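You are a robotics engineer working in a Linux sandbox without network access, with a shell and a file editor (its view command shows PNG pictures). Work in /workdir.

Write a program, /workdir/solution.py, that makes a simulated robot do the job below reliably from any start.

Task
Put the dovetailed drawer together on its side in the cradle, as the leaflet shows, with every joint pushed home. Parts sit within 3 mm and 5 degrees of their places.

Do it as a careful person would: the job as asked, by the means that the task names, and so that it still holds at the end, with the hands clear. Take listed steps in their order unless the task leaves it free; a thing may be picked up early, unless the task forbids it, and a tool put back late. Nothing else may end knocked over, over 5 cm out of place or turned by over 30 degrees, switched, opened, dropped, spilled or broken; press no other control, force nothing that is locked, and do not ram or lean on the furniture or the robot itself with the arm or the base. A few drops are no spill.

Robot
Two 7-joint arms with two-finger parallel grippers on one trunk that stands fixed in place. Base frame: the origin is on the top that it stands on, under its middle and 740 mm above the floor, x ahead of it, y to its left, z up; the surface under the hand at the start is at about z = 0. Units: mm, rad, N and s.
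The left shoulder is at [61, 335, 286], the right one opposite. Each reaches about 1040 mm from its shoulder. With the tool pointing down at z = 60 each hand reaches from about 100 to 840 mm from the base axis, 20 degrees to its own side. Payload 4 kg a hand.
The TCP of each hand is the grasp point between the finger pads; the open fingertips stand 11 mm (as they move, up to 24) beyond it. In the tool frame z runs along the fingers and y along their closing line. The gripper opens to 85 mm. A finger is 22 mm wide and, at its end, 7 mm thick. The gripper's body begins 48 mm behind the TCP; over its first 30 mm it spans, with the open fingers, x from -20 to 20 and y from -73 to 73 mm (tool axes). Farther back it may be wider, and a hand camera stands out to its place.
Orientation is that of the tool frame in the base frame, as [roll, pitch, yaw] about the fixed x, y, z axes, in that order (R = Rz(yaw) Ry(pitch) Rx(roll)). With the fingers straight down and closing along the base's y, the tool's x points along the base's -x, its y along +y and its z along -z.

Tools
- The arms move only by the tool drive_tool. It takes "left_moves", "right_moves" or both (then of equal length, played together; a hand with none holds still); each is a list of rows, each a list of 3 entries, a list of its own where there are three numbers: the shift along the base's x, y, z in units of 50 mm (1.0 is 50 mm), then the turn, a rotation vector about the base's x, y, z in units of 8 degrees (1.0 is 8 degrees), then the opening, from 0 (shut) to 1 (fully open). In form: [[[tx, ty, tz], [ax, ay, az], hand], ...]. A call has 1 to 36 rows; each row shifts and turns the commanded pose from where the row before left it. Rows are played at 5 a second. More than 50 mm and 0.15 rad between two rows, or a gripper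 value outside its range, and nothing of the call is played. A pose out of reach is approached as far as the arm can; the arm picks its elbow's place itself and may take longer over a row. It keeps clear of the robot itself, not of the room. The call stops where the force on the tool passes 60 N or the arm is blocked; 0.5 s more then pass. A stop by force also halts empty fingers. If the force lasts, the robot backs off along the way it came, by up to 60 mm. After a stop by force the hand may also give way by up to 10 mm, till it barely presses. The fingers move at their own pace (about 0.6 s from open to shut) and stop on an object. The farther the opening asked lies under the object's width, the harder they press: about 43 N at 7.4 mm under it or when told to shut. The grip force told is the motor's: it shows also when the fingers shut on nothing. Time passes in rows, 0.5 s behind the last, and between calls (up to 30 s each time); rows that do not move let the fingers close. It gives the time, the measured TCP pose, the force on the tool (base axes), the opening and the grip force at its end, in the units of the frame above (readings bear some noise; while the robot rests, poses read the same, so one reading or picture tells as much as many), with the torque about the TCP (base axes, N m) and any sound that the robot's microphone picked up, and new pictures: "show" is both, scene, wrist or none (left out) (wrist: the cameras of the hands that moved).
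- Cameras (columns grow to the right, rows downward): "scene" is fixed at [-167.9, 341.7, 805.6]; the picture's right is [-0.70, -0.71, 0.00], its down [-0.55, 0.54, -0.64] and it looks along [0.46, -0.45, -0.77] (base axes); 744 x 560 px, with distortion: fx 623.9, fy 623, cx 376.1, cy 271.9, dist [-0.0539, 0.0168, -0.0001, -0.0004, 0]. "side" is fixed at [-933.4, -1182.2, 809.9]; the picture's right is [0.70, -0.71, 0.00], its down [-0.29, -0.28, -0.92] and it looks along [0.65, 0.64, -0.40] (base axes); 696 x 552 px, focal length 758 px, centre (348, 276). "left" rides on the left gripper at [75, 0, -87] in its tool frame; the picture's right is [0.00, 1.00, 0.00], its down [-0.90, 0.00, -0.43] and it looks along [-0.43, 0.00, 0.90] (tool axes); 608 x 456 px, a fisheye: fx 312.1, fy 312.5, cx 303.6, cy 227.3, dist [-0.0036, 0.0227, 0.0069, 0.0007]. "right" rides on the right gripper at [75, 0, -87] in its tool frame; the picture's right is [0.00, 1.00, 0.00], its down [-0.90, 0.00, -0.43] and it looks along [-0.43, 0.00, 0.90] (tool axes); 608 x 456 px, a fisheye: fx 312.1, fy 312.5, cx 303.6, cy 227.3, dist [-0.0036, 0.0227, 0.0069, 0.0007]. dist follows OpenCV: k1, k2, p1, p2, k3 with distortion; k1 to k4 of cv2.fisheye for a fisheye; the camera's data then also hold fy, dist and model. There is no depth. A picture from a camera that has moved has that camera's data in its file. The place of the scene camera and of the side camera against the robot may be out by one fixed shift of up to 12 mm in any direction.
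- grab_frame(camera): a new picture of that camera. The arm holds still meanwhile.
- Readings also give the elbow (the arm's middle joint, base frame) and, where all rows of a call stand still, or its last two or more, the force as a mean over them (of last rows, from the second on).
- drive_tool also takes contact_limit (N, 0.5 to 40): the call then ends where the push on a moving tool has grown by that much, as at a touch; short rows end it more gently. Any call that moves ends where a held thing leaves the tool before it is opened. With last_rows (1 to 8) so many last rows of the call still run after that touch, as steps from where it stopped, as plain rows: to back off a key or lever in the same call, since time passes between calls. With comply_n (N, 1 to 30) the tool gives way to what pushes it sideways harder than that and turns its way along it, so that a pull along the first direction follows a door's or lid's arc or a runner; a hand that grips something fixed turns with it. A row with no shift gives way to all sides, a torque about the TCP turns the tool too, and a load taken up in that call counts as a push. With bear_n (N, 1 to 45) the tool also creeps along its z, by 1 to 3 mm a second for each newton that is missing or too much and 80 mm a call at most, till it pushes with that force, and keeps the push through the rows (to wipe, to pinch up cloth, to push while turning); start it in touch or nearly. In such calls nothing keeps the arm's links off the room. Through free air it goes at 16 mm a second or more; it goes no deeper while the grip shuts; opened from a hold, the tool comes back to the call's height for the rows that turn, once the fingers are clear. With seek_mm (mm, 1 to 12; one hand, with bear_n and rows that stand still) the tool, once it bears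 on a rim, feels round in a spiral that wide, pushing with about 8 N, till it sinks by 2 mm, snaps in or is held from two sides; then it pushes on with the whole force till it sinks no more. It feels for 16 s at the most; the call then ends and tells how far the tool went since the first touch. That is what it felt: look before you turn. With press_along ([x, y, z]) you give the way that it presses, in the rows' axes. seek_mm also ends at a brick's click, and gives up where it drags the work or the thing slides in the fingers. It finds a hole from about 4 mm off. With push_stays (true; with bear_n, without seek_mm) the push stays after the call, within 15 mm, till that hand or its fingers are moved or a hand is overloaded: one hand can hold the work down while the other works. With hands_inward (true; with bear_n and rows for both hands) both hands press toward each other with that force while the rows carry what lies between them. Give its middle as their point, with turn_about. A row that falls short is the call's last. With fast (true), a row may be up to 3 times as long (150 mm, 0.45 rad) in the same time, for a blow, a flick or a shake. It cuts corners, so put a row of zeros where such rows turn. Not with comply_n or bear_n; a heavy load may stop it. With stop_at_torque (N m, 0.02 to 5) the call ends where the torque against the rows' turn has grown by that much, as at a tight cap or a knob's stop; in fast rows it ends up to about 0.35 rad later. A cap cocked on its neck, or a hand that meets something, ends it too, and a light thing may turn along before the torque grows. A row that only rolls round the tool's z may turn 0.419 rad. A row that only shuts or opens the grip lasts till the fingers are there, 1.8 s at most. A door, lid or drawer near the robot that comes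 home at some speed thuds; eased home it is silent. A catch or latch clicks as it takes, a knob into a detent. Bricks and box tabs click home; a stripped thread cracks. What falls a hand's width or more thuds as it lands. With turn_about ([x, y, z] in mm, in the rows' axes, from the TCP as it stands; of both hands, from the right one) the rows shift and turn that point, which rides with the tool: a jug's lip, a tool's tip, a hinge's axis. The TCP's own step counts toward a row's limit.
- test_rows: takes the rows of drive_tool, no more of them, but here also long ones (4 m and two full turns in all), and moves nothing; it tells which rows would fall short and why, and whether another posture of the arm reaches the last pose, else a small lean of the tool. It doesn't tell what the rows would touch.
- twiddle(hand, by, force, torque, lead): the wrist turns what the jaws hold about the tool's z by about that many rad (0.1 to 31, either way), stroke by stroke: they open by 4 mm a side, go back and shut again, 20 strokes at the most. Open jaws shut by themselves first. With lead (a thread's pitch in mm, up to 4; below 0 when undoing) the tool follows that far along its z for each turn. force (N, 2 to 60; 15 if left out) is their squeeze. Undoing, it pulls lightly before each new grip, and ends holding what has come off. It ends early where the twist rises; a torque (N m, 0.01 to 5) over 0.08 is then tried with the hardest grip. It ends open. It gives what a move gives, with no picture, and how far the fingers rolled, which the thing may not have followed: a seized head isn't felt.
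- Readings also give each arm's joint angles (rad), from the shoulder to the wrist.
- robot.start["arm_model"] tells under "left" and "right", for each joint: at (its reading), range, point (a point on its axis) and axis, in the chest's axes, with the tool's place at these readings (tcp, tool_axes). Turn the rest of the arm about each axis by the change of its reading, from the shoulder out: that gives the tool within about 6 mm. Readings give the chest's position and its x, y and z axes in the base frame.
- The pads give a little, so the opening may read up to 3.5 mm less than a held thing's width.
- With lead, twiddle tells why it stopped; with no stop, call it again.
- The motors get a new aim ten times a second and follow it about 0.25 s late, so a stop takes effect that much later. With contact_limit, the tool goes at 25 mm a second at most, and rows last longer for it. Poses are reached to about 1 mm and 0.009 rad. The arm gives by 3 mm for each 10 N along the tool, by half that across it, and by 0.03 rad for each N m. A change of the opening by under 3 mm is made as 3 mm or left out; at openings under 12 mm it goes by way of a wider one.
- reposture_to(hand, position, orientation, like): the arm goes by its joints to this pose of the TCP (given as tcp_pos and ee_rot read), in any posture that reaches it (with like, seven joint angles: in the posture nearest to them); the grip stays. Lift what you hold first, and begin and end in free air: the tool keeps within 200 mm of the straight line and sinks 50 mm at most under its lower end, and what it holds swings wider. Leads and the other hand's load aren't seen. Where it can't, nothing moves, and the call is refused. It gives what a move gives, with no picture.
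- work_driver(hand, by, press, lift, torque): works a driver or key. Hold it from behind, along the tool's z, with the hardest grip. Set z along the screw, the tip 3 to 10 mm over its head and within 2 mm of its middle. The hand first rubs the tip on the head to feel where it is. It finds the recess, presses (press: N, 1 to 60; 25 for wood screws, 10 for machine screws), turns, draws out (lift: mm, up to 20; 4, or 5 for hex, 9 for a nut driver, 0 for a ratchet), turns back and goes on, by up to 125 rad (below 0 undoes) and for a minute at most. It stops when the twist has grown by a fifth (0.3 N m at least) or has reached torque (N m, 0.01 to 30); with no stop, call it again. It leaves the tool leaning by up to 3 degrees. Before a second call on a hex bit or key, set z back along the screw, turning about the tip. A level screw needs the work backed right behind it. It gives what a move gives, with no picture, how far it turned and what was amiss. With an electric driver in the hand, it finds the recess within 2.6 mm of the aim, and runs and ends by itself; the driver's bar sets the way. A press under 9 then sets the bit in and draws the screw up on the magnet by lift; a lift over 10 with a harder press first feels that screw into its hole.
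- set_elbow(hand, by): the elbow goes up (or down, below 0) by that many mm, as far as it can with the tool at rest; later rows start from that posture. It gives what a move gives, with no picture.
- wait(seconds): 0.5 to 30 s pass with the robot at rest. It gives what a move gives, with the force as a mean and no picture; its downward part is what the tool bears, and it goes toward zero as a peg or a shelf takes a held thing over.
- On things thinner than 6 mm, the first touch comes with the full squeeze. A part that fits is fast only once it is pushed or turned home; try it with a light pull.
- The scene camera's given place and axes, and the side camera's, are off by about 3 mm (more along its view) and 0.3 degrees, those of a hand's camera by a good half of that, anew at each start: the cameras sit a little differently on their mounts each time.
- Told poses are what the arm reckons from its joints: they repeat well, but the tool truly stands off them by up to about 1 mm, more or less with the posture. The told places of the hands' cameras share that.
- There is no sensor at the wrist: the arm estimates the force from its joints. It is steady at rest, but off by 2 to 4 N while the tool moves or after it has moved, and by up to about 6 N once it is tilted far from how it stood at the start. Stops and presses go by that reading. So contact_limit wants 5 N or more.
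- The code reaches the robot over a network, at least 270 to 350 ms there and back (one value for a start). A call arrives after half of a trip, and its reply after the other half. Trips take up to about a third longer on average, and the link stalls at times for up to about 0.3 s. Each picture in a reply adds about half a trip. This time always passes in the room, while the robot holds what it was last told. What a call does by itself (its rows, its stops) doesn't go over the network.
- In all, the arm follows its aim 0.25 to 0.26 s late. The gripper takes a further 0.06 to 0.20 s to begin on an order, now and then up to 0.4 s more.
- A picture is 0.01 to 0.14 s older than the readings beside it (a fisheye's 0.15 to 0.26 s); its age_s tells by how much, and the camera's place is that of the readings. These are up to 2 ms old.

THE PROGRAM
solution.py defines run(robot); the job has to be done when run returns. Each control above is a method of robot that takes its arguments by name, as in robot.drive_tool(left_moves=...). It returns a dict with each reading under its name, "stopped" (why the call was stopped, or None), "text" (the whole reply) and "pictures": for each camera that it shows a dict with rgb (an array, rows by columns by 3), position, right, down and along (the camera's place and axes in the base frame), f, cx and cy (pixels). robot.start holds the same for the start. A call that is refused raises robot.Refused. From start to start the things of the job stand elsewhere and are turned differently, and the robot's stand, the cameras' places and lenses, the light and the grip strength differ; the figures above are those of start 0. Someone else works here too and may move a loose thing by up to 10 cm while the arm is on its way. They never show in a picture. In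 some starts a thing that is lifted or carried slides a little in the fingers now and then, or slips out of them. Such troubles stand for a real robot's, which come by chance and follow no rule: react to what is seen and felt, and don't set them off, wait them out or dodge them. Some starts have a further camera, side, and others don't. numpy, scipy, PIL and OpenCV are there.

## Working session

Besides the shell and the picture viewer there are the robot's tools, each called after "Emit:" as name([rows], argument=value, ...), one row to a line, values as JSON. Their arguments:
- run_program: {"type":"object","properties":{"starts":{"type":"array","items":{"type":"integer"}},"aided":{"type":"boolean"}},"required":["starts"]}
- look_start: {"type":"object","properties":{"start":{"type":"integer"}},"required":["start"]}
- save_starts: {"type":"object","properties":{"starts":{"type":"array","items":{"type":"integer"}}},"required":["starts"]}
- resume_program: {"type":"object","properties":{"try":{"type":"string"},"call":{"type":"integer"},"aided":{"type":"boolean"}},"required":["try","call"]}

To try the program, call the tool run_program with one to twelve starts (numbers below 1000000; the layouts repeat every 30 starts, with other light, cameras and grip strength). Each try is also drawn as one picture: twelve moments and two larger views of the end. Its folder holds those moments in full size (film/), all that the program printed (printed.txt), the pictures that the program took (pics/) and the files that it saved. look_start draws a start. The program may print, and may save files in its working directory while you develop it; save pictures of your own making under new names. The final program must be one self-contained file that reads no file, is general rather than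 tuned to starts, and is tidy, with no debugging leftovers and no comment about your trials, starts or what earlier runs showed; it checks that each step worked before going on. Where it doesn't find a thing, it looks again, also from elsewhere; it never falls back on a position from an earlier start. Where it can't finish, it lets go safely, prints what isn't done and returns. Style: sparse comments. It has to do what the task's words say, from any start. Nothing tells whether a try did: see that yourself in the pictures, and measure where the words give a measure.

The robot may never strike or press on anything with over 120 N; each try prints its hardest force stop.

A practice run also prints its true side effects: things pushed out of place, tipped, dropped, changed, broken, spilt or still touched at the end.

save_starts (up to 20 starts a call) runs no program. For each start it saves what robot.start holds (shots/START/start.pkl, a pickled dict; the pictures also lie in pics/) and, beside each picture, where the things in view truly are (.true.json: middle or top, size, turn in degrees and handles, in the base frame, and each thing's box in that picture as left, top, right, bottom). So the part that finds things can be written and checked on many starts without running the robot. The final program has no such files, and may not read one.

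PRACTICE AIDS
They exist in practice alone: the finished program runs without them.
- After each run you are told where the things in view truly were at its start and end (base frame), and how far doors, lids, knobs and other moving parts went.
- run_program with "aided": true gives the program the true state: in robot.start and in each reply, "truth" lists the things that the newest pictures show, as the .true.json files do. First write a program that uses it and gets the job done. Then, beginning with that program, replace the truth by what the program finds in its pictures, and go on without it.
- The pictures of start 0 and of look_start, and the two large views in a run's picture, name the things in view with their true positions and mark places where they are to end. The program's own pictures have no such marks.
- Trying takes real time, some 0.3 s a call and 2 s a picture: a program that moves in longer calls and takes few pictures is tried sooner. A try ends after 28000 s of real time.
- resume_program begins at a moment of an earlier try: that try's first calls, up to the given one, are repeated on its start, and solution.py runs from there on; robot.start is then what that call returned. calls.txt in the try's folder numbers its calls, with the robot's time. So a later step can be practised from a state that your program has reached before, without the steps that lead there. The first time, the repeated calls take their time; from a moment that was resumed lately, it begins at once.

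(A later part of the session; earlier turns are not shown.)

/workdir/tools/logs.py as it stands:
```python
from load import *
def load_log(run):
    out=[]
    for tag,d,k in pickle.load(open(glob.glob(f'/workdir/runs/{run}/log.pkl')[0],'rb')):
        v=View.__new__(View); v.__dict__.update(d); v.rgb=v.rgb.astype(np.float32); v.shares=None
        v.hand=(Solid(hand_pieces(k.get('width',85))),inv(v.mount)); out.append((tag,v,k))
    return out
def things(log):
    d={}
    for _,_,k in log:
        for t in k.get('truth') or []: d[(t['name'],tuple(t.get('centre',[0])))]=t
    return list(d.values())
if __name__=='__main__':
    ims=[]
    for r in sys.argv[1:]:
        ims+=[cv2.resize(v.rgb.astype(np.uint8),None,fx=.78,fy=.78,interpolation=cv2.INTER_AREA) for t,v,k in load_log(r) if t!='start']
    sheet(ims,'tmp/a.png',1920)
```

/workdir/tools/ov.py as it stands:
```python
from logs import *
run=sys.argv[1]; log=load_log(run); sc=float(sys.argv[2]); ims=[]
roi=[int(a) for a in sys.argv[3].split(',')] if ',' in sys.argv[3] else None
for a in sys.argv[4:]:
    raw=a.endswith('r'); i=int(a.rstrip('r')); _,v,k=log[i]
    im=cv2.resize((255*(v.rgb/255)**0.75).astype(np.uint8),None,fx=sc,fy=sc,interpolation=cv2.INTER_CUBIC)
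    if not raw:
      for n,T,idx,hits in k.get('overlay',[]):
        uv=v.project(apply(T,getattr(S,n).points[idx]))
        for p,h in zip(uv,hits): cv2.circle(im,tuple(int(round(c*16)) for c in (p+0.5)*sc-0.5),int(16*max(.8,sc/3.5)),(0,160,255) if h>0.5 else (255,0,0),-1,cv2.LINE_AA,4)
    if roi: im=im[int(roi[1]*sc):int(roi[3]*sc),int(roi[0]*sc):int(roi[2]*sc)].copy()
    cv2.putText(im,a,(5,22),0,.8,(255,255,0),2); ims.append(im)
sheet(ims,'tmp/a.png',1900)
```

Emit:
run_program(starts=[92,93,94,95,97,99,101,104], aided=true)

```text
start 92: the program ran to its end; ended at 229 s after 54 calls; force stops 0; side effects: none; picture: runs/022_start92/film.png
truly, at the start (base frame, mm): drawer front middle [139.0, 143.0, 60.0], turned -131.0 degrees; drawer back middle [428.0, 287.0, 68.0], turned 9.0 degrees; drawer bottom middle [252.0, -154.0, 60.0], turned 9.0 degrees; divider middle [330.0, 271.0, 60.0], turned 9.0 degrees; divider middle [379.0, 279.0, 60.0], turned 9.0 degrees; upper drawer side middle [290.0, -347.0, 10.0], turned 93.0 degrees; carton leaflet middle [631.0, 355.0, 133.0], turned 90.0 degrees; lower drawer side middle [320.0, 20.0, 15.0], turned -90.0 degrees; slim diamond middle [470.0, 375.0, 10.0], turned -83.0 degrees; slim diamond middle [470.0, 470.0, 10.0], turned -99.0 degrees; slim diamond middle [375.0, 422.0, 10.0], turned -86.0 degrees; panel block middle [252.0, -157.0, 15.0], turned -81.0 degrees; slotted block middle [354.0, 275.0, 15.0], turned 9.0 degrees; drawer leaflet middle [604.0, -215.0, 133.0], turned -92.0 degrees; slim diamond middle [280.0, 375.0, 10.0], turned -96.0 degrees; slim diamond middle [280.0, 470.0, 10.0], turned -82.0 degrees
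truly, at the end (base frame, mm): drawer front middle [319.0, 120.0, 69.0], turned -90.0 degrees; drawer back middle [396.0, 292.0, 78.0], turned 10.0 degrees; drawer bottom middle [252.0, -154.0, 60.0], turned 9.0 degrees; divider middle [329.0, 270.0, 60.0], turned 9.0 degrees; divider middle [373.0, 277.0, 60.0], turned 9.0 degrees; upper drawer side middle [290.0, -347.0, 10.0], turned 93.0 degrees; slotted block middle [354.0, 275.0, 15.0], turned 9.0 degrees; slim diamond middle [470.0, 375.0, 10.0], turned -83.0 degrees; carton leaflet middle [631.0, 355.0, 133.0], turned 90.0 degrees; slim diamond middle [375.0, 422.0, 10.0], turned -86.0 degrees; slim diamond middle [280.0, 375.0, 10.0], turned -96.0 degrees; slim diamond middle [470.0, 470.0, 10.0], turned -99.0 degrees; slim diamond middle [280.0, 470.0, 10.0], turned -82.0 degrees; lower drawer side middle [320.0, 20.0, 15.0], turned -90.0 degrees; board rest middle [301.0, -292.0, 7.0], turned -124.0 degrees
the back slipped out of the fingers
fitted [1, 0, 0, 0, 0, 0] calls 54 views 18

start 93: the program ran to its end; ended at 617 s after 196 calls; force stops 0; side effects: none; picture: runs/022_start93/film.png
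truly, at the start (base frame, mm): drawer front middle [381.0, -50.0, 60.0], turned -161.0 degrees; drawer back middle [418.0, 106.0, 68.0], turned -15.0 degrees; drawer bottom middle [304.0, -286.0, 60.0], turned 7.0 degrees; divider middle [321.0, 133.0, 60.0], turned -15.0 degrees; divider middle [369.0, 119.0, 60.0], turned -15.0 degrees; upper drawer side middle [322.0, -446.0, 19.0], turned -146.0 degrees; drawer leaflet middle [574.0, -258.0, 133.0], turned -90.0 degrees; carton leaflet middle [581.0, 205.0, 133.0], turned 90.0 degrees; slotted block middle [345.0, 126.0, 15.0], turned -15.0 degrees; slim diamond middle [420.0, 225.0, 10.0], turned -83.0 degrees; slim diamond middle [325.0, 272.0, 10.0], turned -86.0 degrees; slim diamond middle [420.0, 320.0, 10.0], turned -99.0 degrees; board rest middle [277.0, -451.0, 7.0], turned -55.0 degrees; panel block middle [304.0, -284.0, 15.0], turned -83.0 degrees; slim diamond middle [230.0, 225.0, 10.0], turned -96.0 degrees; lower drawer side middle [270.0, -130.0, 15.0], turned -90.0 degrees
truly, at the end (base frame, mm): drawer front middle [269.0, -20.0, 67.0], turned -89.0 degrees; drawer back middle [271.0, -219.0, 69.0], turned -90.0 degrees; drawer bottom middle [289.0, -128.0, 69.0], turned 91.0 degrees; divider middle [263.0, -158.0, 69.0], turned -89.0 degrees; divider middle [262.0, -102.0, 69.0], turned -89.0 degrees; upper drawer side middle [270.0, -129.0, 123.0], turned -89.0 degrees; ten-sided frame middle [285.0, 500.0, 12.0], turned -90.0 degrees; board rest middle [276.0, -451.0, 7.0], turned -55.0 degrees; slim diamond middle [230.0, 320.0, 10.0], turned -82.0 degrees; slim diamond middle [420.0, 320.0, 10.0], turned -99.0 degrees; slim diamond middle [325.0, 272.0, 10.0], turned -86.0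 degrees; panel block middle [304.0, -284.0, 15.0], turned -83.0 degrees; slim diamond middle [230.0, 225.0, 10.0], turned -96.0 degrees; slim diamond middle [420.0, 225.0, 10.0], turned -83.0 degrees; broad diamond middle [420.0, 680.0, 10.0], turned -99.0 degrees; parquetry leaflet middle [589.0, 660.0, 133.0], turned -90.0 degrees
fitted [1, 1, 1, 1, 1, 1] calls 196 views 49

start 94: the program ran to its end; ended at 164 s after 30 calls; force stops 0; side effects: none; picture: runs/022_start94/film.png
truly, at the start (base frame, mm): drawer front middle [178.0, 190.0, 60.0], turned -143.0 degrees; drawer back middle [439.0, 97.0, 68.0], turned -12.0 degrees; drawer bottom middle [408.0, -249.0, 60.0], turned 13.0 degrees; divider middle [341.0, 117.0, 60.0], turned -12.0 degrees; divider middle [390.0, 107.0, 60.0], turned -12.0 degrees; upper drawer side middle [281.0, -467.0, 6.0], turned 171.0 degrees; drawer leaflet middle [630.0, -275.0, 133.0], turned -90.0 degrees; slotted block middle [366.0, 112.0, 15.0], turned -12.0 degrees; slim diamond middle [470.0, 275.0, 10.0], turned -83.0 degrees; panel block middle [408.0, -251.0, 15.0], turned -77.0 degrees; slim diamond middle [375.0, 322.0, 10.0], turned -86.0 degrees; carton leaflet middle [631.0, 255.0, 133.0], turned 90.0 degrees; slim diamond middle [280.0, 275.0, 10.0], turned -96.0 degrees; slim diamond middle [470.0, 370.0, 10.0], turned -99.0 degrees; board rest middle [370.0, -375.0, 7.0], turned -90.0 degrees; slim diamond middle [280.0, 370.0, 10.0], turned -82.0 degrees
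truly, at the end (base frame, mm): drawer front middle [136.0, 246.0, 15.0], turned -129.0 degrees; drawer back middle [439.0, 97.0, 68.0], turned -12.0 degrees; drawer bottom middle [408.0, -249.0, 60.0], turned 13.0 degrees; divider middle [341.0, 117.0, 60.0], turned -12.0 degrees; divider middle [390.0, 107.0, 60.0], turned -12.0 degrees; upper drawer side middle [281.0, -467.0, 6.0], turned 171.0 degrees; slim diamond middle [280.0, 275.0, 10.0], turned -96.0 degrees; slotted block middle [366.0, 112.0, 15.0], turned -12.0 degrees; slim diamond middle [280.0, 370.0, 10.0], turned -82.0 degrees; slim diamond middle [375.0, 322.0, 10.0], turned -86.0 degrees; ten-sided frame middle [335.0, 550.0, 12.0], turned -90.0 degrees; lower drawer side middle [320.0, -80.0, 15.0], turned -90.0 degrees; slim diamond middle [470.0, 275.0, 10.0], turned -83.0 degrees; slim diamond middle [470.0, 370.0, 10.0], turned -99.0 degrees
the front slipped out of the fingers
fitted [0, 0, 0, 0, 0, 0] calls 30 views 12

start 95: the program ran to its end; ended at 202 s after 46 calls; force stops 0; side effects: dovetail front is still touched; picture: runs/022_start95/film.png
truly, at the start (base frame, mm): drawer front middle [326.0, -24.0, 60.0], turned -123.0 degrees; drawer back middle [356.0, 266.0, 68.0], turned -10.0 degrees; drawer bottom middle [222.0, -159.0, 60.0], turned 30.0 degrees; divider middle [257.0, 282.0, 60.0], turned -10.0 degrees; divider middle [306.0, 274.0, 60.0], turned -10.0 degrees; upper drawer side middle [303.0, -353.0, 15.0], turned -128.0 degrees; drawer leaflet middle [528.0, -106.0, 133.0], turned -89.0 degrees; carton leaflet middle [531.0, 355.0, 133.0], turned 90.0 degrees; slim diamond middle [370.0, 375.0, 10.0], turned -83.0 degrees;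 board rest middle [270.0, -275.0, 7.0], turned -90.0 degrees; slotted block middle [282.0, 278.0, 15.0], turned -10.0 degrees; panel block middle [223.0, -161.0, 15.0], turned -60.0 degrees; slim diamond middle [370.0, 470.0, 10.0], turned -99.0 degrees; slim diamond middle [275.0, 422.0, 10.0], turned -86.0 degrees; lower drawer side middle [220.0, 20.0, 15.0], turned -90.0 degrees; slim diamond middle [180.0, 375.0, 10.0], turned -96.0 degrees
truly, at the end (base frame, mm): drawer front middle [218.0, 120.0, 81.0], turned -90.0 degrees; drawer back middle [356.0, 266.0, 68.0], turned -10.0 degrees; drawer bottom middle [222.0, -159.0, 60.0], turned 30.0 degrees; divider middle [257.0, 282.0, 60.0], turned -10.0 degrees; divider middle [306.0, 274.0, 60.0], turned -10.0 degrees; upper drawer side middle [303.0, -353.0, 15.0], turned -128.0 degrees; lower drawer side middle [220.0, 20.0, 15.0], turned -90.0 degrees; slotted block middle [282.0, 278.0, 15.0], turned -10.0 degrees; slim diamond middle [180.0, 375.0, 10.0], turned -96.0 degrees; panel block middle [223.0, -161.0, 15.0], turned -60.0 degrees; slim diamond middle [370.0, 375.0, 10.0], turned -83.0 degrees; slim diamond middle [275.0, 422.0, 10.0], turned -86.0 degrees; slim diamond middle [370.0, 470.0, 10.0], turned -99.0 degrees; slim diamond middle [180.0, 470.0, 10.0], turned -82.0 degrees; drawer leaflet middle [528.0, -106.0, 133.0], turned -89.0 degrees; carton leaflet middle [531.0, 355.0, 133.0], turned 90.0 degrees
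the front doesn't go home
fitted [0, 0, 0, 0, 0, 0] calls 46 views 15

start 97: the program ran to its end; ended at 334 s after 100 calls; force stops 0; side effects: dovetail bottom is still touched; picture: runs/022_start97/film.png
truly, at the start (base frame, mm): drawer front middle [125.0, 86.0, 60.0], turned 159.0 degrees; drawer back middle [452.0, 177.0, 68.0], turned -26.0 degrees; drawer bottom middle [354.0, -156.0, 60.0], turned 34.0 degrees; divider middle [362.0, 220.0, 60.0], turned -26.0 degrees; divider middle [407.0, 199.0, 60.0], turned -26.0 degrees; upper drawer side middle [369.0, -412.0, 6.0], turned -41.0 degrees; carton leaflet middle [631.0, 355.0, 133.0], turned 90.0 degrees; slotted block middle [384.0, 209.0, 15.0], turned -26.0 degrees; slim diamond middle [470.0, 375.0, 10.0], turned -83.0 degrees; drawer leaflet middle [638.0, -161.0, 133.0], turned -89.0 degrees; slim diamond middle [375.0, 422.0, 10.0], turned -86.0 degrees; panel block middle [355.0, -158.0, 15.0], turned -56.0 degrees; slim diamond middle [470.0, 470.0, 10.0], turned -99.0 degrees; slim diamond middle [280.0, 375.0, 10.0], turned -96.0 degrees; lower drawer side middle [320.0, 20.0, 15.0], turned -90.0 degrees; board rest middle [370.0, -275.0, 7.0], turned -90.0 degrees
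truly, at the end (base frame, mm): drawer front middle [321.0, 118.0, 69.0], turned -91.0 degrees; drawer back middle [320.0, -81.0, 69.0], turned -91.0 degrees; drawer bottom middle [340.0, 7.0, 103.0], turned 90.0 degrees; divider middle [362.0, 220.0, 60.0], turned -26.0 degrees; divider middle [407.0, 199.0, 60.0], turned -26.0 degrees; upper drawer side middle [369.0, -412.0, 6.0], turned -41.0 degrees; lower drawer side middle [320.0, 20.0, 15.0], turned -90.0 degrees; panel block middle [354.0, -156.0, 15.0], turned -56.0 degrees; slotted block middle [384.0, 209.0, 15.0], turned -26.0 degrees; board rest middle [370.0, -275.0, 7.0], turned -90.0 degrees; drawer leaflet middle [638.0, -161.0, 133.0], turned -89.0 degrees; slim diamond middle [280.0, 375.0, 10.0], turned -96.0 degrees; slim diamond middle [470.0, 375.0, 10.0], turned -83.0 degrees; slim diamond middle [375.0, 422.0, 10.0], turned -86.0 degrees
the bottom doesn't go home
fitted [1, 1, 0, 0, 0, 0] calls 100 views 27

start 99: the program ran to its end; ended at 611 s after 222 calls; force stops 0; side effects: dovetail divider is still touched; picture: runs/022_start99/film.png
truly, at the start (base frame, mm): drawer front middle [414.0, 63.0, 60.0], turned 31.0 degrees; drawer back middle [395.0, 214.0, 68.0], turned 4.0 degrees; drawer bottom middle [337.0, -227.0, 60.0], turned -13.0 degrees; divider middle [296.0, 208.0, 60.0], turned 4.0 degrees; divider middle [346.0, 211.0, 60.0], turned 4.0 degrees; upper drawer side middle [326.0, -429.0, 13.0], turned -38.0 degrees; drawer leaflet middle [573.0, -193.0, 133.0], turned -90.0 degrees; slotted block middle [321.0, 209.0, 15.0], turned 4.0 degrees; carton leaflet middle [581.0, 305.0, 133.0], turned 90.0 degrees; slim diamond middle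 [420.0, 325.0, 10.0], turned -83.0 degrees; panel block middle [337.0, -230.0, 15.0], turned -103.0 degrees; lower drawer side middle [270.0, -30.0, 15.0], turned -90.0 degrees; slim diamond middle [325.0, 372.0, 10.0], turned -86.0 degrees; slim diamond middle [230.0, 325.0, 10.0], turned -96.0 degrees; slim diamond middle [420.0, 420.0, 10.0], turned -99.0 degrees; board rest middle [299.0, -376.0, 7.0], turned -83.0 degrees
truly, at the end (base frame, mm): drawer front middle [271.0, 70.0, 69.0], turned -90.0 degrees; drawer back middle [270.0, -129.0, 69.0], turned -90.0 degrees; drawer bottom middle [290.0, -29.0, 69.0], turned -90.0 degrees; divider middle [265.0, -57.0, 75.0], turned 90.0 degrees; divider middle [263.0, -1.0, 69.0], turned 90.0 degrees; upper drawer side middle [326.0, -429.0, 13.0], turned -38.0 degrees; lower drawer side middle [270.0, -29.0, 15.0], turned -90.0 degrees; panel block middle [337.0, -229.0, 15.0], turned -103.0 degrees; slotted block middle [321.0, 209.0, 15.0], turned 4.0 degrees; drawer leaflet middle [573.0, -193.0, 133.0], turned -90.0 degrees; board rest middle [299.0, -376.0, 7.0], turned -83.0 degrees; slim diamond middle [230.0, 325.0, 10.0], turned -96.0 degrees; slim diamond middle [420.0, 325.0, 10.0], turned -83.0 degrees; slim diamond middle [325.0, 372.0, 10.0], turned -86.0 degrees
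the second divider doesn't find its joints
fitted [1, 1, 1, 1, 0, 0] calls 222 views 49

start 101: the program ran to its end; ended at 336 s after 94 calls; force stops 0; side effects: dovetail bottom is still touched; picture: runs/022_start101/film.png
truly, at the start (base frame, mm): drawer front middle [348.0, 79.0, 60.0], turned -157.0 degrees; drawer back middle [392.0, 188.0, 68.0], turned -6.0 degrees; drawer bottom middle [325.0, -196.0, 60.0], turned 14.0 degrees; divider middle [292.0, 198.0, 60.0], turned -6.0 degrees; divider middle [342.0, 193.0, 60.0], turned -6.0 degrees; upper drawer side middle [329.0, -329.0, 20.0], turned -177.0 degrees; drawer leaflet middle [580.0, -170.0, 133.0], turned -101.0 degrees; panel block middle [325.0, -198.0, 15.0], turned -76.0 degrees; carton leaflet middle [581.0, 305.0, 133.0], turned 90.0 degrees; slotted block middle [317.0, 196.0, 15.0], turned -6.0 degrees; board rest middle [357.0, -346.0, 7.0], turned -86.0 degrees; slim diamond middle [420.0, 325.0, 10.0], turned -83.0 degrees; slim diamond middle [325.0, 372.0, 10.0], turned -86.0 degrees; lower drawer side middle [270.0, -30.0, 15.0], turned -90.0 degrees; slim diamond middle [420.0, 420.0, 10.0], turned -99.0 degrees; slim diamond middle [230.0, 325.0, 10.0], turned -96.0 degrees
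truly, at the end (base frame, mm): drawer front middle [271.0, 69.0, 69.0], turned -90.0 degrees; drawer back middle [272.0, -132.0, 69.0], turned -91.0 degrees; drawer bottom middle [291.0, -45.0, 103.0], turned 91.0 degrees; divider middle [292.0, 198.0, 60.0], turned -6.0 degrees; divider middle [342.0, 193.0, 60.0], turned -6.0 degrees; upper drawer side middle [329.0, -329.0, 20.0], turned -177.0 degrees; lower drawer side middle [271.0, -30.0, 15.0], turned -90.0 degrees; panel block middle [325.0, -197.0, 15.0], turned -77.0 degrees; slotted block middle [317.0, 196.0, 15.0], turned -6.0 degrees; drawer leaflet middle [580.0, -170.0, 133.0], turned -101.0 degrees; board rest middle [357.0, -346.0, 7.0], turned -86.0 degrees; slim diamond middle [230.0, 325.0, 10.0], turned -96.0 degrees; slim diamond middle [420.0, 325.0, 10.0], turned -83.0 degrees; slim diamond middle [325.0, 372.0, 10.0], turned -86.0 degrees
the bottom doesn't go home
fitted [1, 1, 0, 0, 0, 0] calls 94 views 27

start 104: the program ran to its end; ended at 265 s after 92 calls; force stops 0; side effects: dovetail front is still touched; picture: runs/022_start104/film.png
truly, at the start (base frame, mm): drawer front middle [409.0, -189.0, 60.0], turned 162.0 degrees; drawer back middle [366.0, 86.0, 68.0], turned 17.0 degrees; drawer bottom middle [211.0, -303.0, 60.0], turned -30.0 degrees; divider middle [270.0, 56.0, 60.0], turned 17.0 degrees; divider middle [318.0, 71.0, 60.0], turned 17.0 degrees; upper drawer side middle [212.0, -530.0, 6.0], turned -61.0 degrees; drawer leaflet middle [571.0, -259.0, 133.0], turned -86.0 degrees; board rest middle [320.0, -425.0, 7.0], turned -90.0 degrees; carton leaflet middle [581.0, 205.0, 133.0], turned 90.0 degrees; panel block middle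 [209.0, -305.0, 15.0], turned -120.0 degrees; knob pack middle [800.0, -40.0, 16.0], turned -176.0 degrees; slotted block middle [294.0, 64.0, 15.0], turned 17.0 degrees; slim diamond middle [420.0, 225.0, 10.0], turned -83.0 degrees; lower drawer side middle [270.0, -130.0, 15.0], turned -90.0 degrees
truly, at the end (base frame, mm): drawer front middle [268.0, -31.0, 88.0], turned -90.0 degrees; drawer back middle [366.0, 86.0, 68.0], turned 17.0 degrees; drawer bottom middle [211.0, -303.0, 60.0], turned -30.0 degrees; divider middle [270.0, 56.0, 60.0], turned 17.0 degrees; divider middle [318.0, 71.0, 60.0], turned 17.0 degrees; upper drawer side middle [212.0, -530.0, 6.0], turned -61.0 degrees; lower drawer side middle [270.0, -130.0, 15.0], turned -90.0 degrees; slotted block middle [294.0, 64.0, 15.0], turned 17.0 degrees; slim diamond middle [230.0, 225.0, 10.0], turned -96.0 degrees; panel block middle [209.0, -305.0, 15.0], turned -120.0 degrees; slim diamond middle [420.0, 225.0, 10.0], turned -83.0 degrees; slim diamond middle [325.0, 272.0, 10.0], turned -86.0 degrees; ten-sided frame middle [285.0, 500.0, 12.0], turned -90.0 degrees; drawer leaflet middle [571.0, -259.0, 133.0], turned -86.0 degrees; slim diamond middle [230.0, 320.0, 10.0], turned -82.0 degrees; slim diamond middle [420.0, 320.0, 10.0], turned -99.0 degrees
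the front doesn't find its joints
fitted [0, 0, 0, 0, 0, 0] calls 92 views 21
```

```bash
cd /workdir; f(){ echo "== $1"; grep -v -E "accept|travel|land |approach" runs/022_start$1/notes.txt | tail -$2 | cut -c1-${3:-170}; }; f 92 5 420; f 94 4 420; f 95 16; f 104 14
```

```text
== 92
right_elbow: [49.9, -333.1, 707.1]
left joints allow a turn about the tool's z of: [1.92, -4.538]
chest position: [0.1, -0.1, 285.8]
chest axes: [[1.0, 0.0, 0.0], [0.0, 1.0, 0.0], [0.0, 0.0, 1.0]]
stopped in row 3 (left hand): the held thing left the tool; the commanded pose is now the measured one w=0.00
== 94
#19 v9 plan front hand=right cost=1.84 span=12.00 start=[170.13 183.04 109.09 | -2 2 -922] end=[319.83 8.08 119.76 | -1 -0 1]
#27 v11 grip front width=12.00 squeeze=25.90 force=[-0.6  0.5 -0.8]
== 95
#19 v9 plan front hand=right cost=1.50 span=12.00 start=[320.20 -30.61 108.37 | -0 2 -575] end=[218.93 109.18 119.55 | 4 1 2]
#27 v11 grip front width=11.90 squeeze=31.50 force=[-0.1  0.   1.4]
#29 v12 slip front firm=q0.79 n195 x=[-0.84 -0.17 -0.75] best=q0.80 n195 bx=[-0.89 -0.11 -1.06] moved=False
#29 v12 sight front fit=q0.83 n854 q=(0.84 0.84) n=(659 195) x=([0.71 -0.64 0.97 | -2 0 -2] [-0.86 -0.00 -0.15 | 1 -1 0])
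#31 v13 slip front firm=q0.70 n195 x=[ 0.07 -0.14 -0.72] best=q0.70 n196 bx=[ 0.11 -0.19 -0.3 ] moved=False
#31 v13 sight front fit=q0.82 n804 q=(0.86 0.73) n=(609 195) x=([0.47 -0.24 0.07 | -2 0 -0] [0.01 -0.01 -0.09 | 0 -1 -0])
#39 v13 lined front miss=[0.14 0.41 14.48 | 0 -2 0]
#40 v13 sink front to=6.50 miss=[-0.06 0.61 10.98 | 0 -2 0] f=[0.1 0.1 1.2] stop=True
#42 v14 slip front firm=q0.78 n195 x=[-0.   -0.03 -1.17] best=q0.78 n195 bx=[-0.02 -0.01 -1.47] moved=False
#42 v14 sight front fit=q0.79 n810 q=(0.79 0.82) n=(616 194) x=([-0.13 1.64 2.39 | 4 2 1] [-0.14 -0.02 0.12 | 1 -3 0])
#44 v14 lined front miss=[-0.32 -0.16 14.57 | -1 -3 -1]
#45 v14 sink front to=6.50 miss=[-0.02 0.54 8.07 | -1 -5 -1] f=[ 0.4 -0.4  3.8] stop=False
#46 v14 sink front to=-2 miss=[-0.12 0.03 8.17 | -3 -5 -1] f=[1.  0.  2.4] stop=True
== 104
#68 v17 lined front miss=[0.75 0.19 14.11 | 1 -2 3]
#69 v17 sink front to=6.50 miss=[0.67 0.29 11.62 | 1 -4 1] f=[-0.6  0.8  2.8] stop=True
#71 v18 slip front firm=q0.79 n133 x=[-0.03  0.03 -0.93] best=q0.82 n142 bx=[ 0.07 -0.23 12.82] moved=False
#71 v18 sight front fit=q0.82 n714 q=(0.83 0.85) n=(582 132) x=([0.40 -0.54 -0.05 | -0 -0 0] [-0.02 0.00 0.01 | -0 -1 -0])
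#78 v18 lined front miss=[-0.85 0.10 14.14 | 3 -0 -0]
#79 v18 sink front to=6.50 miss=[-0.49 0.30 10.34 | 3 -1 -0] f=[-0.7 -1.2  2.9] stop=True
#81 v19 slip front firm=q0.78 n132 x=[-0.01  0.02 -0.97] best=q0.79 n146 bx=[ 0.19 -0.4  19.6 ] moved=False
#81 v19 sight front fit=q0.82 n715 q=(0.83 0.84) n=(583 132) x=([-0.34 -0.22 0.66 | 2 -0 -1] [-0.01 -0.01 0.01 | -0 -1 0])
#86 v19 lined front miss=[1.28 0.27 14.74 | 1 0 1]
#87 v19 sink front to=6.50 miss=[0.88 0.37 9.54 | 1 0 1] f=[-0.3  0.3  2.2] stop=True
#89 v20 slip front firm=q0.79 n132 x=[ 0.    0.03 -0.51] best=q0.82 n142 bx=[ 0.06 -0.19 14.73] moved=False
#89 v20 sight front fit=q0.82 n715 q=(0.83 0.84) n=(583 132) x=([0.07 -0.44 0.05 | 1 -0 -2] [0.00 -0.01 0.03 | -0 -0 0])
#90 v20 lined front miss=[-1.40 -0.06 14.78 | 1 -2 2]
#91 v20 sink front to=6.50 miss=[-1.18 0.48 10.08 | -0 -4 2] f=[ 1.1 -0.7  2.1] stop=True
```

```bash
cd /workdir; f(){ echo "== $1"; grep -E "^#" runs/022_start$1/notes.txt | grep -v -E "accept|travel|land " | tail -$2 | head -${3:-100} | cut -c1-170; }; f 92 12;  f 104 42 14; tail -4 runs/022_start92/calls.txt; tail -5 runs/022_start94/calls.txt; python tools/ov.py 022_start104 3 230,110,380,330 12 13 13r 14 20 20r; cp tmp/a.png tmp/b.png;  python tools/ov.py 022_start95 3 230,110,380,330 12 13 13r 14 14r
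```

```text
== 92
#34 v13 lined front miss=[0.11 -0.11 14.20 | 1 1 -1]
#35 v13 sink front to=6.50 miss=[0.21 -0.11 6.80 | 1 1 -1] f=[ 0.6  4.2 -0.4] stop=False
#36 v13 sink front to=-2 miss=[-0.49 -0.11 -0.60 | 1 1 -1] f=[0.3 1.1 4. ] stop=False
#37 v13 press front miss=[-0.47 0.17 -0.70 | -1 -1 -1] force=[-0.6 -0.3 11.2]
#38 v13 relax front miss=[-0.27 0.19 -0.60 | 1 -1 -1] force=[0.5 1.  4.2]
#42 v15 sight [] fit=q0.81 n2103 q=(0.85 0.82 0.79 0.78) n=(637 478 638 350) x=([-0.01 2.73 -0.29 | 2 1 3] [-0.10 -0.05 0.01 | -0 1 4])
#42 v15 review front fit=q0.79 c0.69 m0.76 n873 off=[0.13 0.26 -0.31 | 0 0 1] ok=True
#42 v15 plan back hand=left cost=1.87 span=12.00 start=[429.75 285.24 116.27 | -3 -3 1738] end=[320.79 -70.85 120.47 | -5 -1 3]
#48 v16 approach back off=[1.43 0.24 1.44 | 2 -1 -7]
#49 v17 approach back off=[0.07 0.05 -0.09 | 1 -1 2]
#52 v17 grip back width=12.00 squeeze=40.90 force=[ 0.1 -0.5  0.4]
#54 v17 SETBACK the back slipped out of the fingers text=
== 104
#18 v9 plan front hand=right cost=2.33 span=12.00 start=[399.71 -186.75 108.03 | 247 176 -1883] end=[269.69 -40.55 120.65 | 2 261 1]
#22 v10 approach front off=[-1.16 -0.72 3.01 | -2 1 0]
#23 v11 approach front off=[0.17 0.03 -0.16 | 0 -3 -1]
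#26 v11 grip front width=12.00 squeeze=45.50 force=[-0.9  0.5  1.7]
#30 v12 slip front firm=q0.45 n133 x=[-1.    2.11 -3.9 ] best=q0.76 n142 bx=[-2.62  6.09 18.25] moved=True
#30 v12 sight front fit=q0.85 n769 q=(0.87 0.81) n=(627 142) x=([0.19 -0.80 -0.43 | -1 -1 -1] [0.01 -0.01 -0.01 | -1 0 1])
#32 v13 slip front firm=q0.78 n137 x=[-0.16  0.27 -7.94] best=q0.76 n148 bx=[ 0.18 -0.27  8.44] moved=False
#32 v13 sight front fit=q0.82 n720 q=(0.83 0.85) n=(582 138) x=([0.06 -0.95 -0.32 | 0 -0 -1] [-0.11 -0.06 0.18 | 1 -5 0])
#35 v13 lined front miss=[0.24 -0.38 14.47 | 3 1 0]
#36 v13 sink front to=6.50 miss=[-0.16 -0.13 10.47 | 2 1 0] f=[-0.8 -0.4  1.9] stop=True
#38 v14 slip front firm=q0.79 n135 x=[-0.    0.1  -5.39] best=q0.80 n146 bx=[ 0.13 -0.18 10.65] moved=False
#38 v14 sight front fit=q0.84 n716 q=(0.85 0.85) n=(581 135) x=([-0.03 -0.63 0.32 | 1 -0 0] [0.00 0.03 0.08 | 1 -4 -1])
#49 v14 lined front miss=[0.06 -0.26 14.74 | -2 1 1]
#50 v14 sink front to=6.50 miss=[-0.15 -0.66 9.84 | -2 1 0] f=[-1.3  0.4  2.8] stop=True
51 223.7 s drive_tool
52 225.8 s drive_tool
53 227.4 s drive_tool
54 228.9 s drive_tool
26 156.8 s drive_tool
27 158.8 s drive_tool
28 160.3 s drive_tool
29 161.7 s drive_tool
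30 163.9 s reposture_to
```

View /workdir/tmp/b.png

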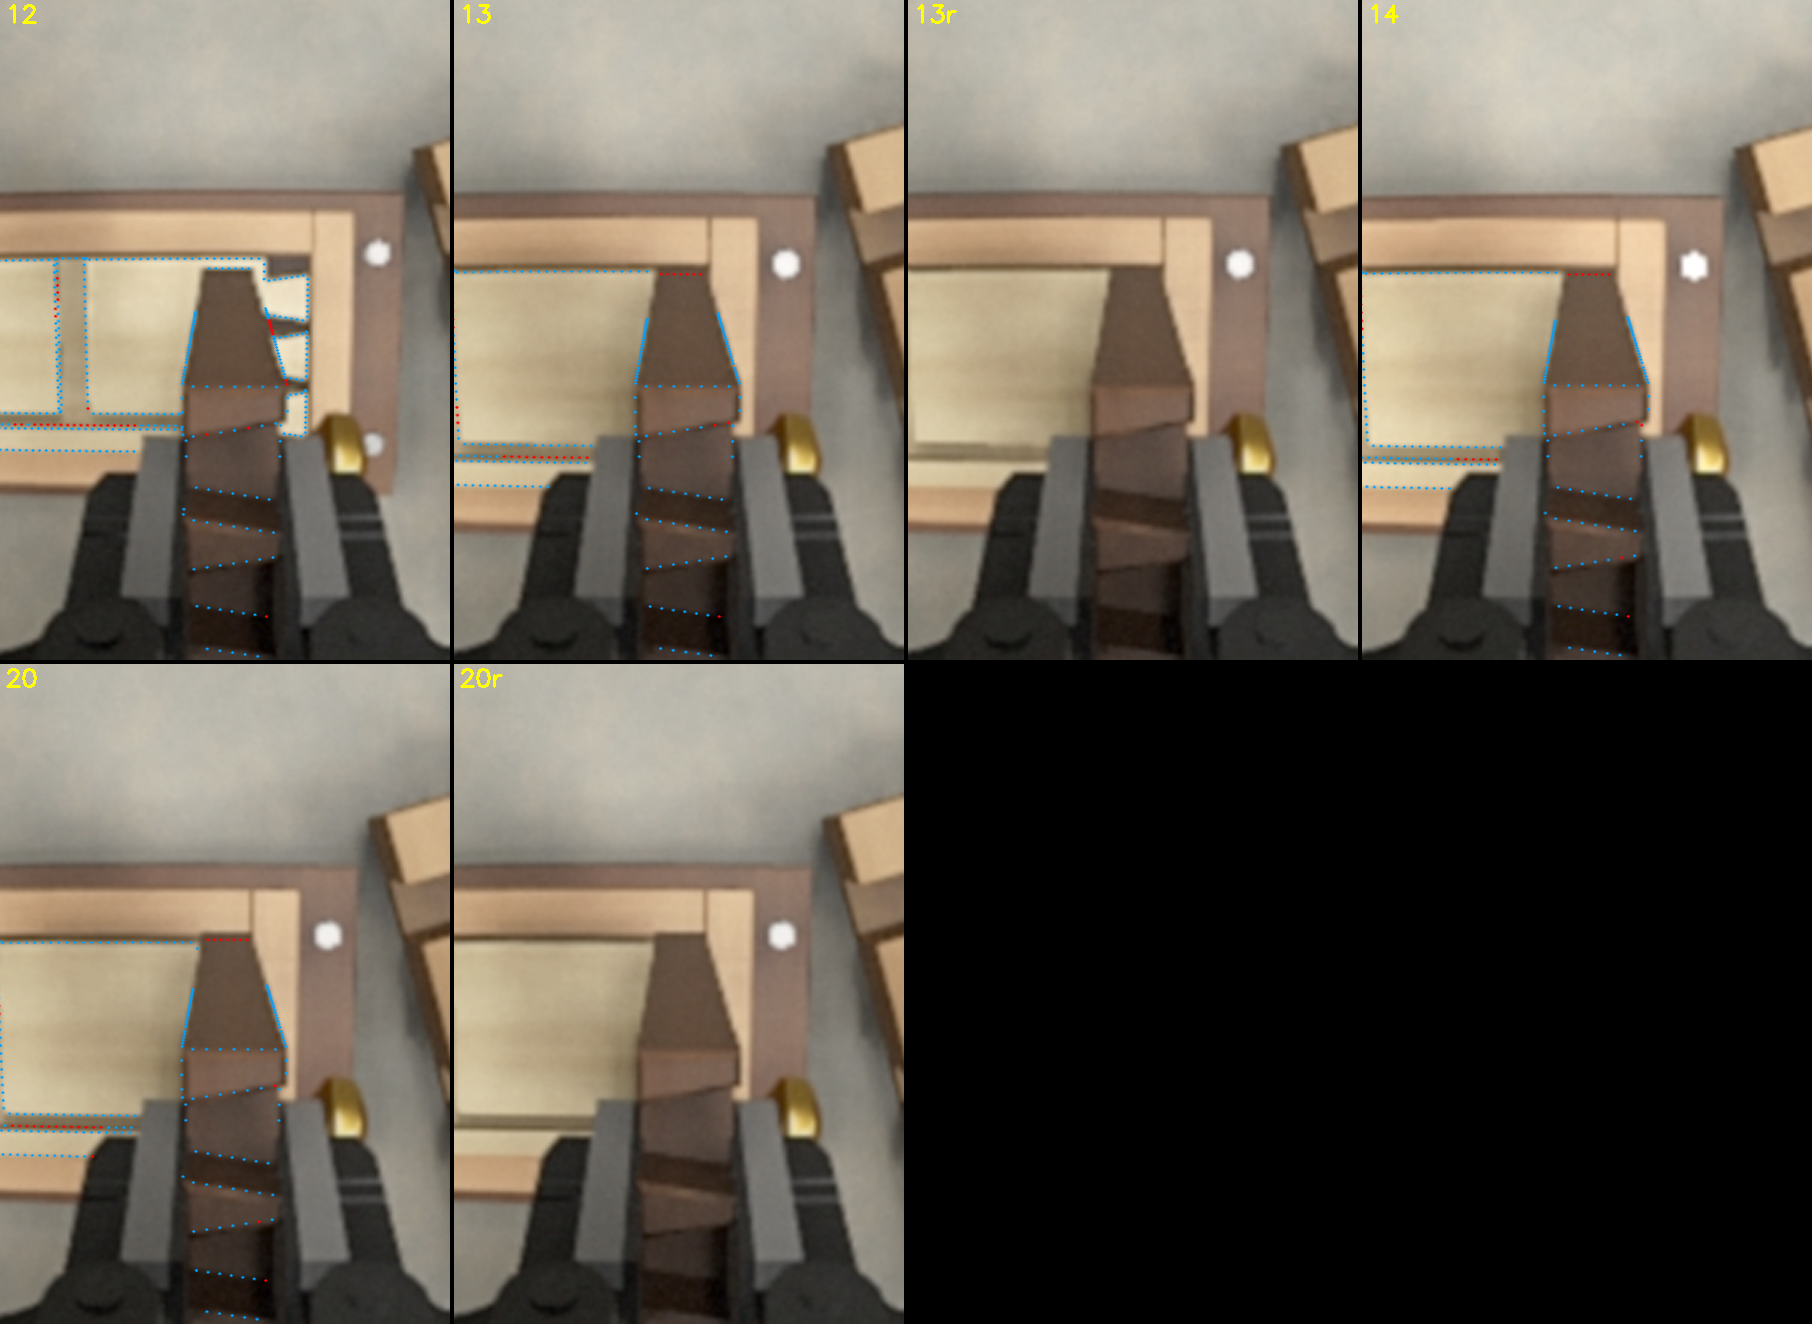

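```bash
cd /workdir; f(){ echo "== $1"; grep -E "^#" runs/022_start$1/notes.txt | grep -E "$2" | grep -v -E "accept|travel|land " | cut -c1-${3:-190}; }; f 97 "bottom"; f 101 bottom; f 99 "bottom|review back"; f 93 "bottom|review front"
```

```text
== 97
#75 v21 plan bottom hand=left cost=2.26 span=4.00 start=[353.31 -155.33 99.53 | -51 -13 596] end=[337.36 20.92 111.11 | -6 -4 1570]
#77 v22 approach bottom off=[2.38 -0.39 0.48 | -2 -16 -0]
#78 v23 approach bottom off=[-0.02 -1.22 -0.01 | 1 1 1]
#81 v23 grip bottom width=4.10 squeeze=32.20 force=[-1.2 -0.4  2.3]
#85 v24 slip bottom firm=q0.65 n82 x=[-0.09 -1.15  2.39] best=q0.66 n82 bx=[ 0.87  1.7  85.21] moved=False
#85 v24 sight bottom fit=q0.78 n998 q=(0.87 0.74 0.70 0.72) n=(435 264 217 82) x=([-0.08 -1.44 1.37 | 1 2 -4] [0.07 -0.19 -0.02 | 6 1 1] [0.06 0.22 -0.00 | -6 1 -2] [-0.06 -0.05 -0.61 | -0 1
#87 v25 slip bottom firm=q0.69 n82 x=[-0.03 -0.42  0.92] best=q0.69 n82 bx=[-0.05 -0.83  2.32] moved=False
#87 v25 sight bottom fit=q0.77 n630 q=(0.81 0.90 0.67 0.78) n=(289 102 157 82) x=([0.35 -1.75 -0.64 | 2 3 -4] [0.29 0.19 0.04 | -6 1 0] [0.24 0.45 -0.03 | -4 3 -3] [-0.03 0.04 -0.33 | 0 1 -0
#92 v25 lined bottom miss=[-1.14 0.02 116.04 | -2 -1 2]
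#93 v25 sink bottom to=98 miss=[-1.03 0.22 97.94 | -2 1 2] f=[-1.3 -2.   1.1] stop=False
#94 v25 sway bottom to=88 miss=[0.56 -0.34 89.95 | -11 -1 2] f=[-2.7 -2.8  4.4] stop=False
#95 v26 slip bottom firm=q0.55 n82 x=[-0.11 -0.24  0.07] best=q0.55 n80 bx=[ 0.51 -1.21 71.83] moved=False
#95 v26 sight bottom fit=q0.80 n511 q=(0.89 1.00 0.75 0.62) n=(222 39 168 82) x=([0.82 -1.00 0.36 | 2 6 -3] [0.10 0.12 -0.00 | -1 0 -0] [0.55 0.13 -0.08 | 5 6 -7] [-0.10 -0.03 -0.15 | -0 0 0
#96 v26 sink bottom to=10 miss=[-0.27 -1.83 29.46 | -12 -5 -5] f=[-2.6 -3.5  2.9] stop=True
#97 v26 sway bottom to=-1 miss=[-0.72 -1.23 29.06 | -12 1 -6] f=[-2.5 -3.4  2.1] stop=True
#98 v26 sway bottom to=-1 miss=[0.05 -1.03 25.56 | -12 4 -5] f=[-4.  -1.2  2.3] stop=True
#99 v26 sway bottom to=-1 miss=[-0.14 -0.82 25.46 | -7 4 -5] f=[-1.8 -0.5  1.7] stop=True
#100 v26 sink bottom to=-2 miss=[-0.05 -1.22 25.46 | -7 4 -5] f=[-1.9 -1.4  1.8] stop=True
== 101
#72 v21 plan bottom hand=left cost=2.31 span=4.00 start=[324.05 -194.38 99.63 | -48 -6 238] end=[289.91 -30.29 112.05 | -1 1 1570]
#74 v22 approach bottom off=[-1.17 -0.15 1.16 | -1 7 1]
#75 v23 approach bottom off=[-0.08 0.22 2.89 | 0 3 -3]
#78 v23 grip bottom width=3.90 squeeze=31.20 force=[ 1.  -0.1  1.3]
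#82 v24 slip bottom firm=q0.60 n82 x=[-0.06  0.97 -1.92] best=q0.66 n82 bx=[-1.35  2.46 -0.17] moved=False
#82 v24 sight bottom fit=q0.81 n1010 q=(0.87 0.79 0.80 0.68) n=(446 260 222 82) x=([-2.00 0.40 0.13 | 0 -1 0] [-0.02 -0.19 -0.02 | 4 -1 -1] [-0.03 0.26 -0.01 | -1 -0 -1] [-0.11 0.01 0.53 | -
#84 v25 slip bottom firm=q0.60 n82 x=[ 0.04  0.74 -1.78] best=q0.59 n82 bx=[  0.03   5.09 100.87] moved=False
#84 v25 sight bottom fit=q0.82 n622 q=(0.92 0.90 0.73 0.67) n=(294 84 162 82) x=([-1.68 0.87 -1.47 | 3 -1 1] [0.18 0.25 -0.01 | 1 -1 -0] [0.07 0.32 -0.05 | 6 0 -1] [-0.00 -0.01 0.42 | 0 -1 0
#86 v25 lined bottom miss=[-1.41 -0.02 115.99 | 3 1 -1]
#87 v25 sink bottom to=98 miss=[-1.85 0.08 97.79 | 3 2 -1] f=[ 0.4 -0.6  2.2] stop=False
#88 v25 sway bottom to=88 miss=[-0.51 -0.31 89.59 | -6 1 -1] f=[0.1 0.  4.3] stop=False
#89 v26 slip bottom firm=q0.56 n82 x=[ 0.32 -0.12  0.26] best=q0.62 n82 bx=[ -0.35  -0.89 124.65] moved=False
#89 v26 sight bottom fit=q0.79 n613 q=(0.86 0.99 0.74 0.67) n=(303 36 192 82) x=([-2.09 1.08 -1.63 | 4 3 1] [0.23 0.26 0.00 | 0 -0 -0] [0.27 -0.60 -0.06 | 21 3 -4] [0.30 -0.03 -0.18 | -0 0 -
#90 v26 sink bottom to=10 miss=[-0.48 0.09 28.60 | -9 2 -0] f=[-1.3 -1.6  2.3] stop=True
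#91 v26 sway bottom to=-1 miss=[-0.44 -0.18 28.50 | -6 1 -0] f=[0.4 0.1 2.5] stop=True
#92 v26 sway bottom to=-1 miss=[0.82 0.00 28.60 | -4 2 -0] f=[-0.5 -0.6  2.8] stop=True
#93 v26 sway bottom to=-1 miss=[2.05 -0.97 28.50 | -1 13 -2] f=[0.  0.  1.3] stop=True
#94 v26 sink bottom to=-2 miss=[2.05 -1.07 28.50 | -1 13 -2] f=[0.2 0.  1.5] stop=True
== 99
#90 v24 review back fit=q0.82 c0.97 m0.80 n766 off=[0.29 -0.08 -0.80 | -0 3 -2] ok=True
#90 v24 plan bottom hand=right cost=1.85 span=4.00 start=[337.36 -226.18 99.01 | -50 5 -229] end=[289.00 -30.73 111.99 | 1 -1 -1572]
#94 v25 approach bottom off=[-1.31 0.04 2.60 | -0 13 1]
#95 v26 approach bottom off=[-0.03 0.29 4.06 | 0 0 -1]
#98 v26 grip bottom width=4.00 squeeze=18.60 force=[-1.1  1.4  1. ]
#102 v27 slip bottom firm=q0.53 n82 x=[ 0.39  1.09 -1.9 ] best=q0.56 n84 bx=[  0.91   3.83 -16.15] moved=False
#102 v27 sight bottom fit=q0.80 n1033 q=(0.89 0.80 0.76 0.58) n=(443 249 259 82) x=([-1.54 0.99 0.91 | 1 1 0] [0.12 -0.19 0.04 | 9 1 -3] [-0.03 0.37 -0.03 | -8 -0 3] [0.26 0.04 0.59 | 0 -1 -
#104 v28 slip bottom firm=q0.44 n82 x=[-0.51  0.73 -1.38] best=q0.43 n82 bx=[-0.3   2.92  5.03] moved=False
#104 v28 sight bottom fit=q0.77 n652 q=(0.86 0.79 0.79 0.49) n=(288 187 95 82) x=([-1.29 -0.07 -1.20 | 1 2 1] [0.13 0.18 0.03 | 4 1 -0] [-0.02 -0.18 -0.04 | -6 2 0] [-0.53 -0.03 0.48 | -0 -1
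#108 v28 lined bottom miss=[-0.96 0.00 116.13 | -1 2 -1]
#109 v28 sink bottom to=98 miss=[-0.76 0.10 97.73 | -1 2 -1] f=[0.2 1.7 1.6] stop=False
#110 v28 sway bottom to=88 miss=[-0.34 -0.17 88.43 | -5 -3 -1] f=[0.3 1.8 1.6] stop=False
#111 v29 slip bottom firm=q0.43 n82 x=[ 0.35  0.71 -1.03] best=q0.45 n84 bx=[  0.97   3.23 -27.25] moved=False
#111 v29 sight bottom fit=q0.77 n641 q=(0.88 0.75 0.82 0.47) n=(305 213 41 82) x=([-0.84 -0.28 -1.61 | 1 2 1] [0.12 0.40 -0.00 | 3 0 -1] [0.19 -0.41 -0.00 | 6 2 1] [0.29 -0.02 0.37 | -0 -0 0
#112 v29 sink bottom to=10 miss=[-0.41 1.65 11.35 | 5 -4 -3] f=[ 0.4 -1.   4.7] stop=False
#113 v29 sway bottom to=-1 miss=[-0.82 0.12 6.45 | 2 -6 -3] f=[2.6 0.  0.4] stop=True
#114 v29 sway bottom to=-1 miss=[-0.60 0.32 6.45 | 2 -2 -3] f=[1.  0.6 0.9] stop=True
#115 v29 sway bottom to=-1 miss=[1.15 0.41 6.45 | 2 -0 -3] f=[ 0.  -0.6  3.8] stop=True
#116 v29 sink bottom to=-2 miss=[1.25 0.21 6.35 | 2 -0 -3] f=[ 0.3 -0.2  1.6] stop=True
#117 v29 press bottom miss=[1.75 0.61 6.05 | 2 -0 -3] force=[-0.6 -1.5 10.2]
#118 v29 relax bottom miss=[1.55 0.71 6.15 | 2 -0 -3] force=[-0.1 -0.3  3.6]
#123 v31 review back fit=q0.27 c0.91 m0.27 n605 off=[0.25 -0.13 5.28 | 69 1 -12] ok=False
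#123 v31 review bottom fit=q0.78 c0.97 m0.78 n309 off=[-1.13 0.78 2.01 | -0 -9 -1] ok=False
#150 v37 review back fit=q0.31 c0.93 m0.31 n623 off=[-1.95 2.15 1.12 | -3 1 9] ok=False
#150 v37 review bottom fit=q0.78 c0.91 m0.78 n385 off=[-4.02 -0.07 8.88 | 2 -35 0] ok=False
== 93
#42 v15 review front fit=q0.79 c0.66 m0.72 n753 off=[1.06 0.94 -1.52 | -2 2 2] ok=True
#66 v21 review front fit=q0.80 c0.75 m0.78 n803 off=[0.53 1.09 -1.12 | -7 2 -1] ok=True
#66 v21 plan bottom hand=right cost=2.64 span=4.00 start=[303.46 -288.12 100.44 | -5 26 -3023] end=[289.08 -131.14 111.42 | 2 1 -1571]
#71 v22 approach bottom off=[1.17 0.59 13.72 | -1 -11 -1]
#72 v23 approach bottom off=[0.02 1.09 3.04 | -1 -0 1]
#75 v23 grip bottom width=4.00 squeeze=40.20 force=[-0.6  0.9  2. ]
#79 v24 slip bottom firm=q0.36 n84 x=[ 0.61  0.31 -1.05] best=q0.59 n86 bx=[  1.98  10.31 -24.84] moved=True
#79 v24 sight bottom fit=q0.81 n1054 q=(0.88 0.80 0.79 0.68) n=(442 269 257 86) x=([-1.97 0.80 1.57 | 1 2 0] [0.09 -0.06 0.06 | 1 1 -7] [0.04 0.16 -0.00 | -5 1 4] [0.03 -0.06 0.23 | 0 -0 2])
#81 v25 slip bottom firm=q0.52 n86 x=[-0.06 -0.23  0.34] best=q0.52 n86 bx=[-0.06 -0.23  0.34] moved=False
#81 v25 sight bottom fit=q0.80 n691 q=(0.84 0.82 0.89 0.59) n=(303 181 121 86) x=([-1.55 -0.19 -1.87 | -1 1 0] [0.01 1.58 -0.04 | -3 -1 5] [0.13 -0.19 -0.01 | 1 2 -0] [-0.04 -0.02 -0.10 | -0
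#85 v25 lined bottom miss=[-1.26 -0.22 115.80 | 5 -0 3]
#86 v25 sink bottom to=98 miss=[-1.08 -0.02 97.70 | 5 2 3] f=[-1.3  0.8  0.5] stop=False
#87 v25 sway bottom to=88 miss=[-0.26 0.58 87.50 | 5 -0 3] f=[-0.4  0.7 -0.4] stop=False
#88 v26 slip bottom firm=q0.54 n86 x=[ 0.   -0.07 -0.02] best=q0.54 n86 bx=[ 0.   -0.07 -0.02] moved=False
#88 v26 sight bottom fit=q0.78 n670 q=(0.83 0.79 0.86 0.60) n=(311 226 47 86) x=([-0.99 0.80 -0.01 | -1 -1 2] [-0.11 0.56 0.08 | -21 -1 6] [0.22 0.08 -0.00 | 3 1 -1] [-0.00 -0.00 -0.06 | 0 0
#89 v26 sink bottom to=10 miss=[-0.01 -1.11 10.08 | 5 -0 0] f=[ 0.3  0.1 -0.3] stop=False
#90 v26 sway bottom to=-1 miss=[0.90 -0.05 5.24 | -11 -0 -2] f=[-1.2  1.5  0.3] stop=True
#91 v26 sway bottom to=-1 miss=[0.89 -0.10 4.84 | -14 2 -2] f=[-1.8  0.2 -1.2] stop=True
#92 v26 sway bottom to=-1 miss=[0.98 -0.10 4.74 | -14 4 -2] f=[-2.8 -2.4  1.5] stop=True
#93 v26 sink bottom to=-2 miss=[1.38 -0.15 4.84 | -13 2 0] f=[-3.1 -1.1 -0.2] stop=True
#94 v26 press bottom miss=[1.58 -0.26 4.64 | -15 4 0] force=[-3.8 -2.4  9. ]
#95 v26 relax bottom miss=[1.48 -0.46 4.63 | -17 4 -2] force=[-3.1 -1.2  1.8]
#100 v28 review front fit=q0.29 c0.58 m0.24 n776 off=[-1.23 0.55 10.48 | -16 3 19] ok=False
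#100 v28 review bottom fit=q0.81 c0.98 m0.81 n415 off=[-4.55 0.59 8.59 | -3 -35 -1] ok=False
#128 v34 review front fit=q0.26 c0.69 m0.26 n601 off=[-0.19 0.86 3.98 | -0 -2 10] ok=False
#128 v34 review bottom fit=q0.77 c0.97 m0.77 n255 off=[-1.17 -1.07 2.24 | -0 -12 2] ok=False
#159 v40 review front fit=q0.29 c0.71 m0.29 n774 off=[-1.30 0.77 11.49 | -11 1 30] ok=False
#159 v40 review bottom fit=q0.85 c0.90 m0.85 n258 off=[-1.74 -1.34 3.18 | 0 -15 1] ok=False
#194 v48 review front fit=q0.47 c0.54 m0.34 n421 off=[-0.96 0.84 1.17 | 20 3 10] ok=False
#194 v48 review bottom fit=q0.46 c0.71 m0.40 n279 off=[1.72 0.72 13.53 | 0 32 6] ok=False
```

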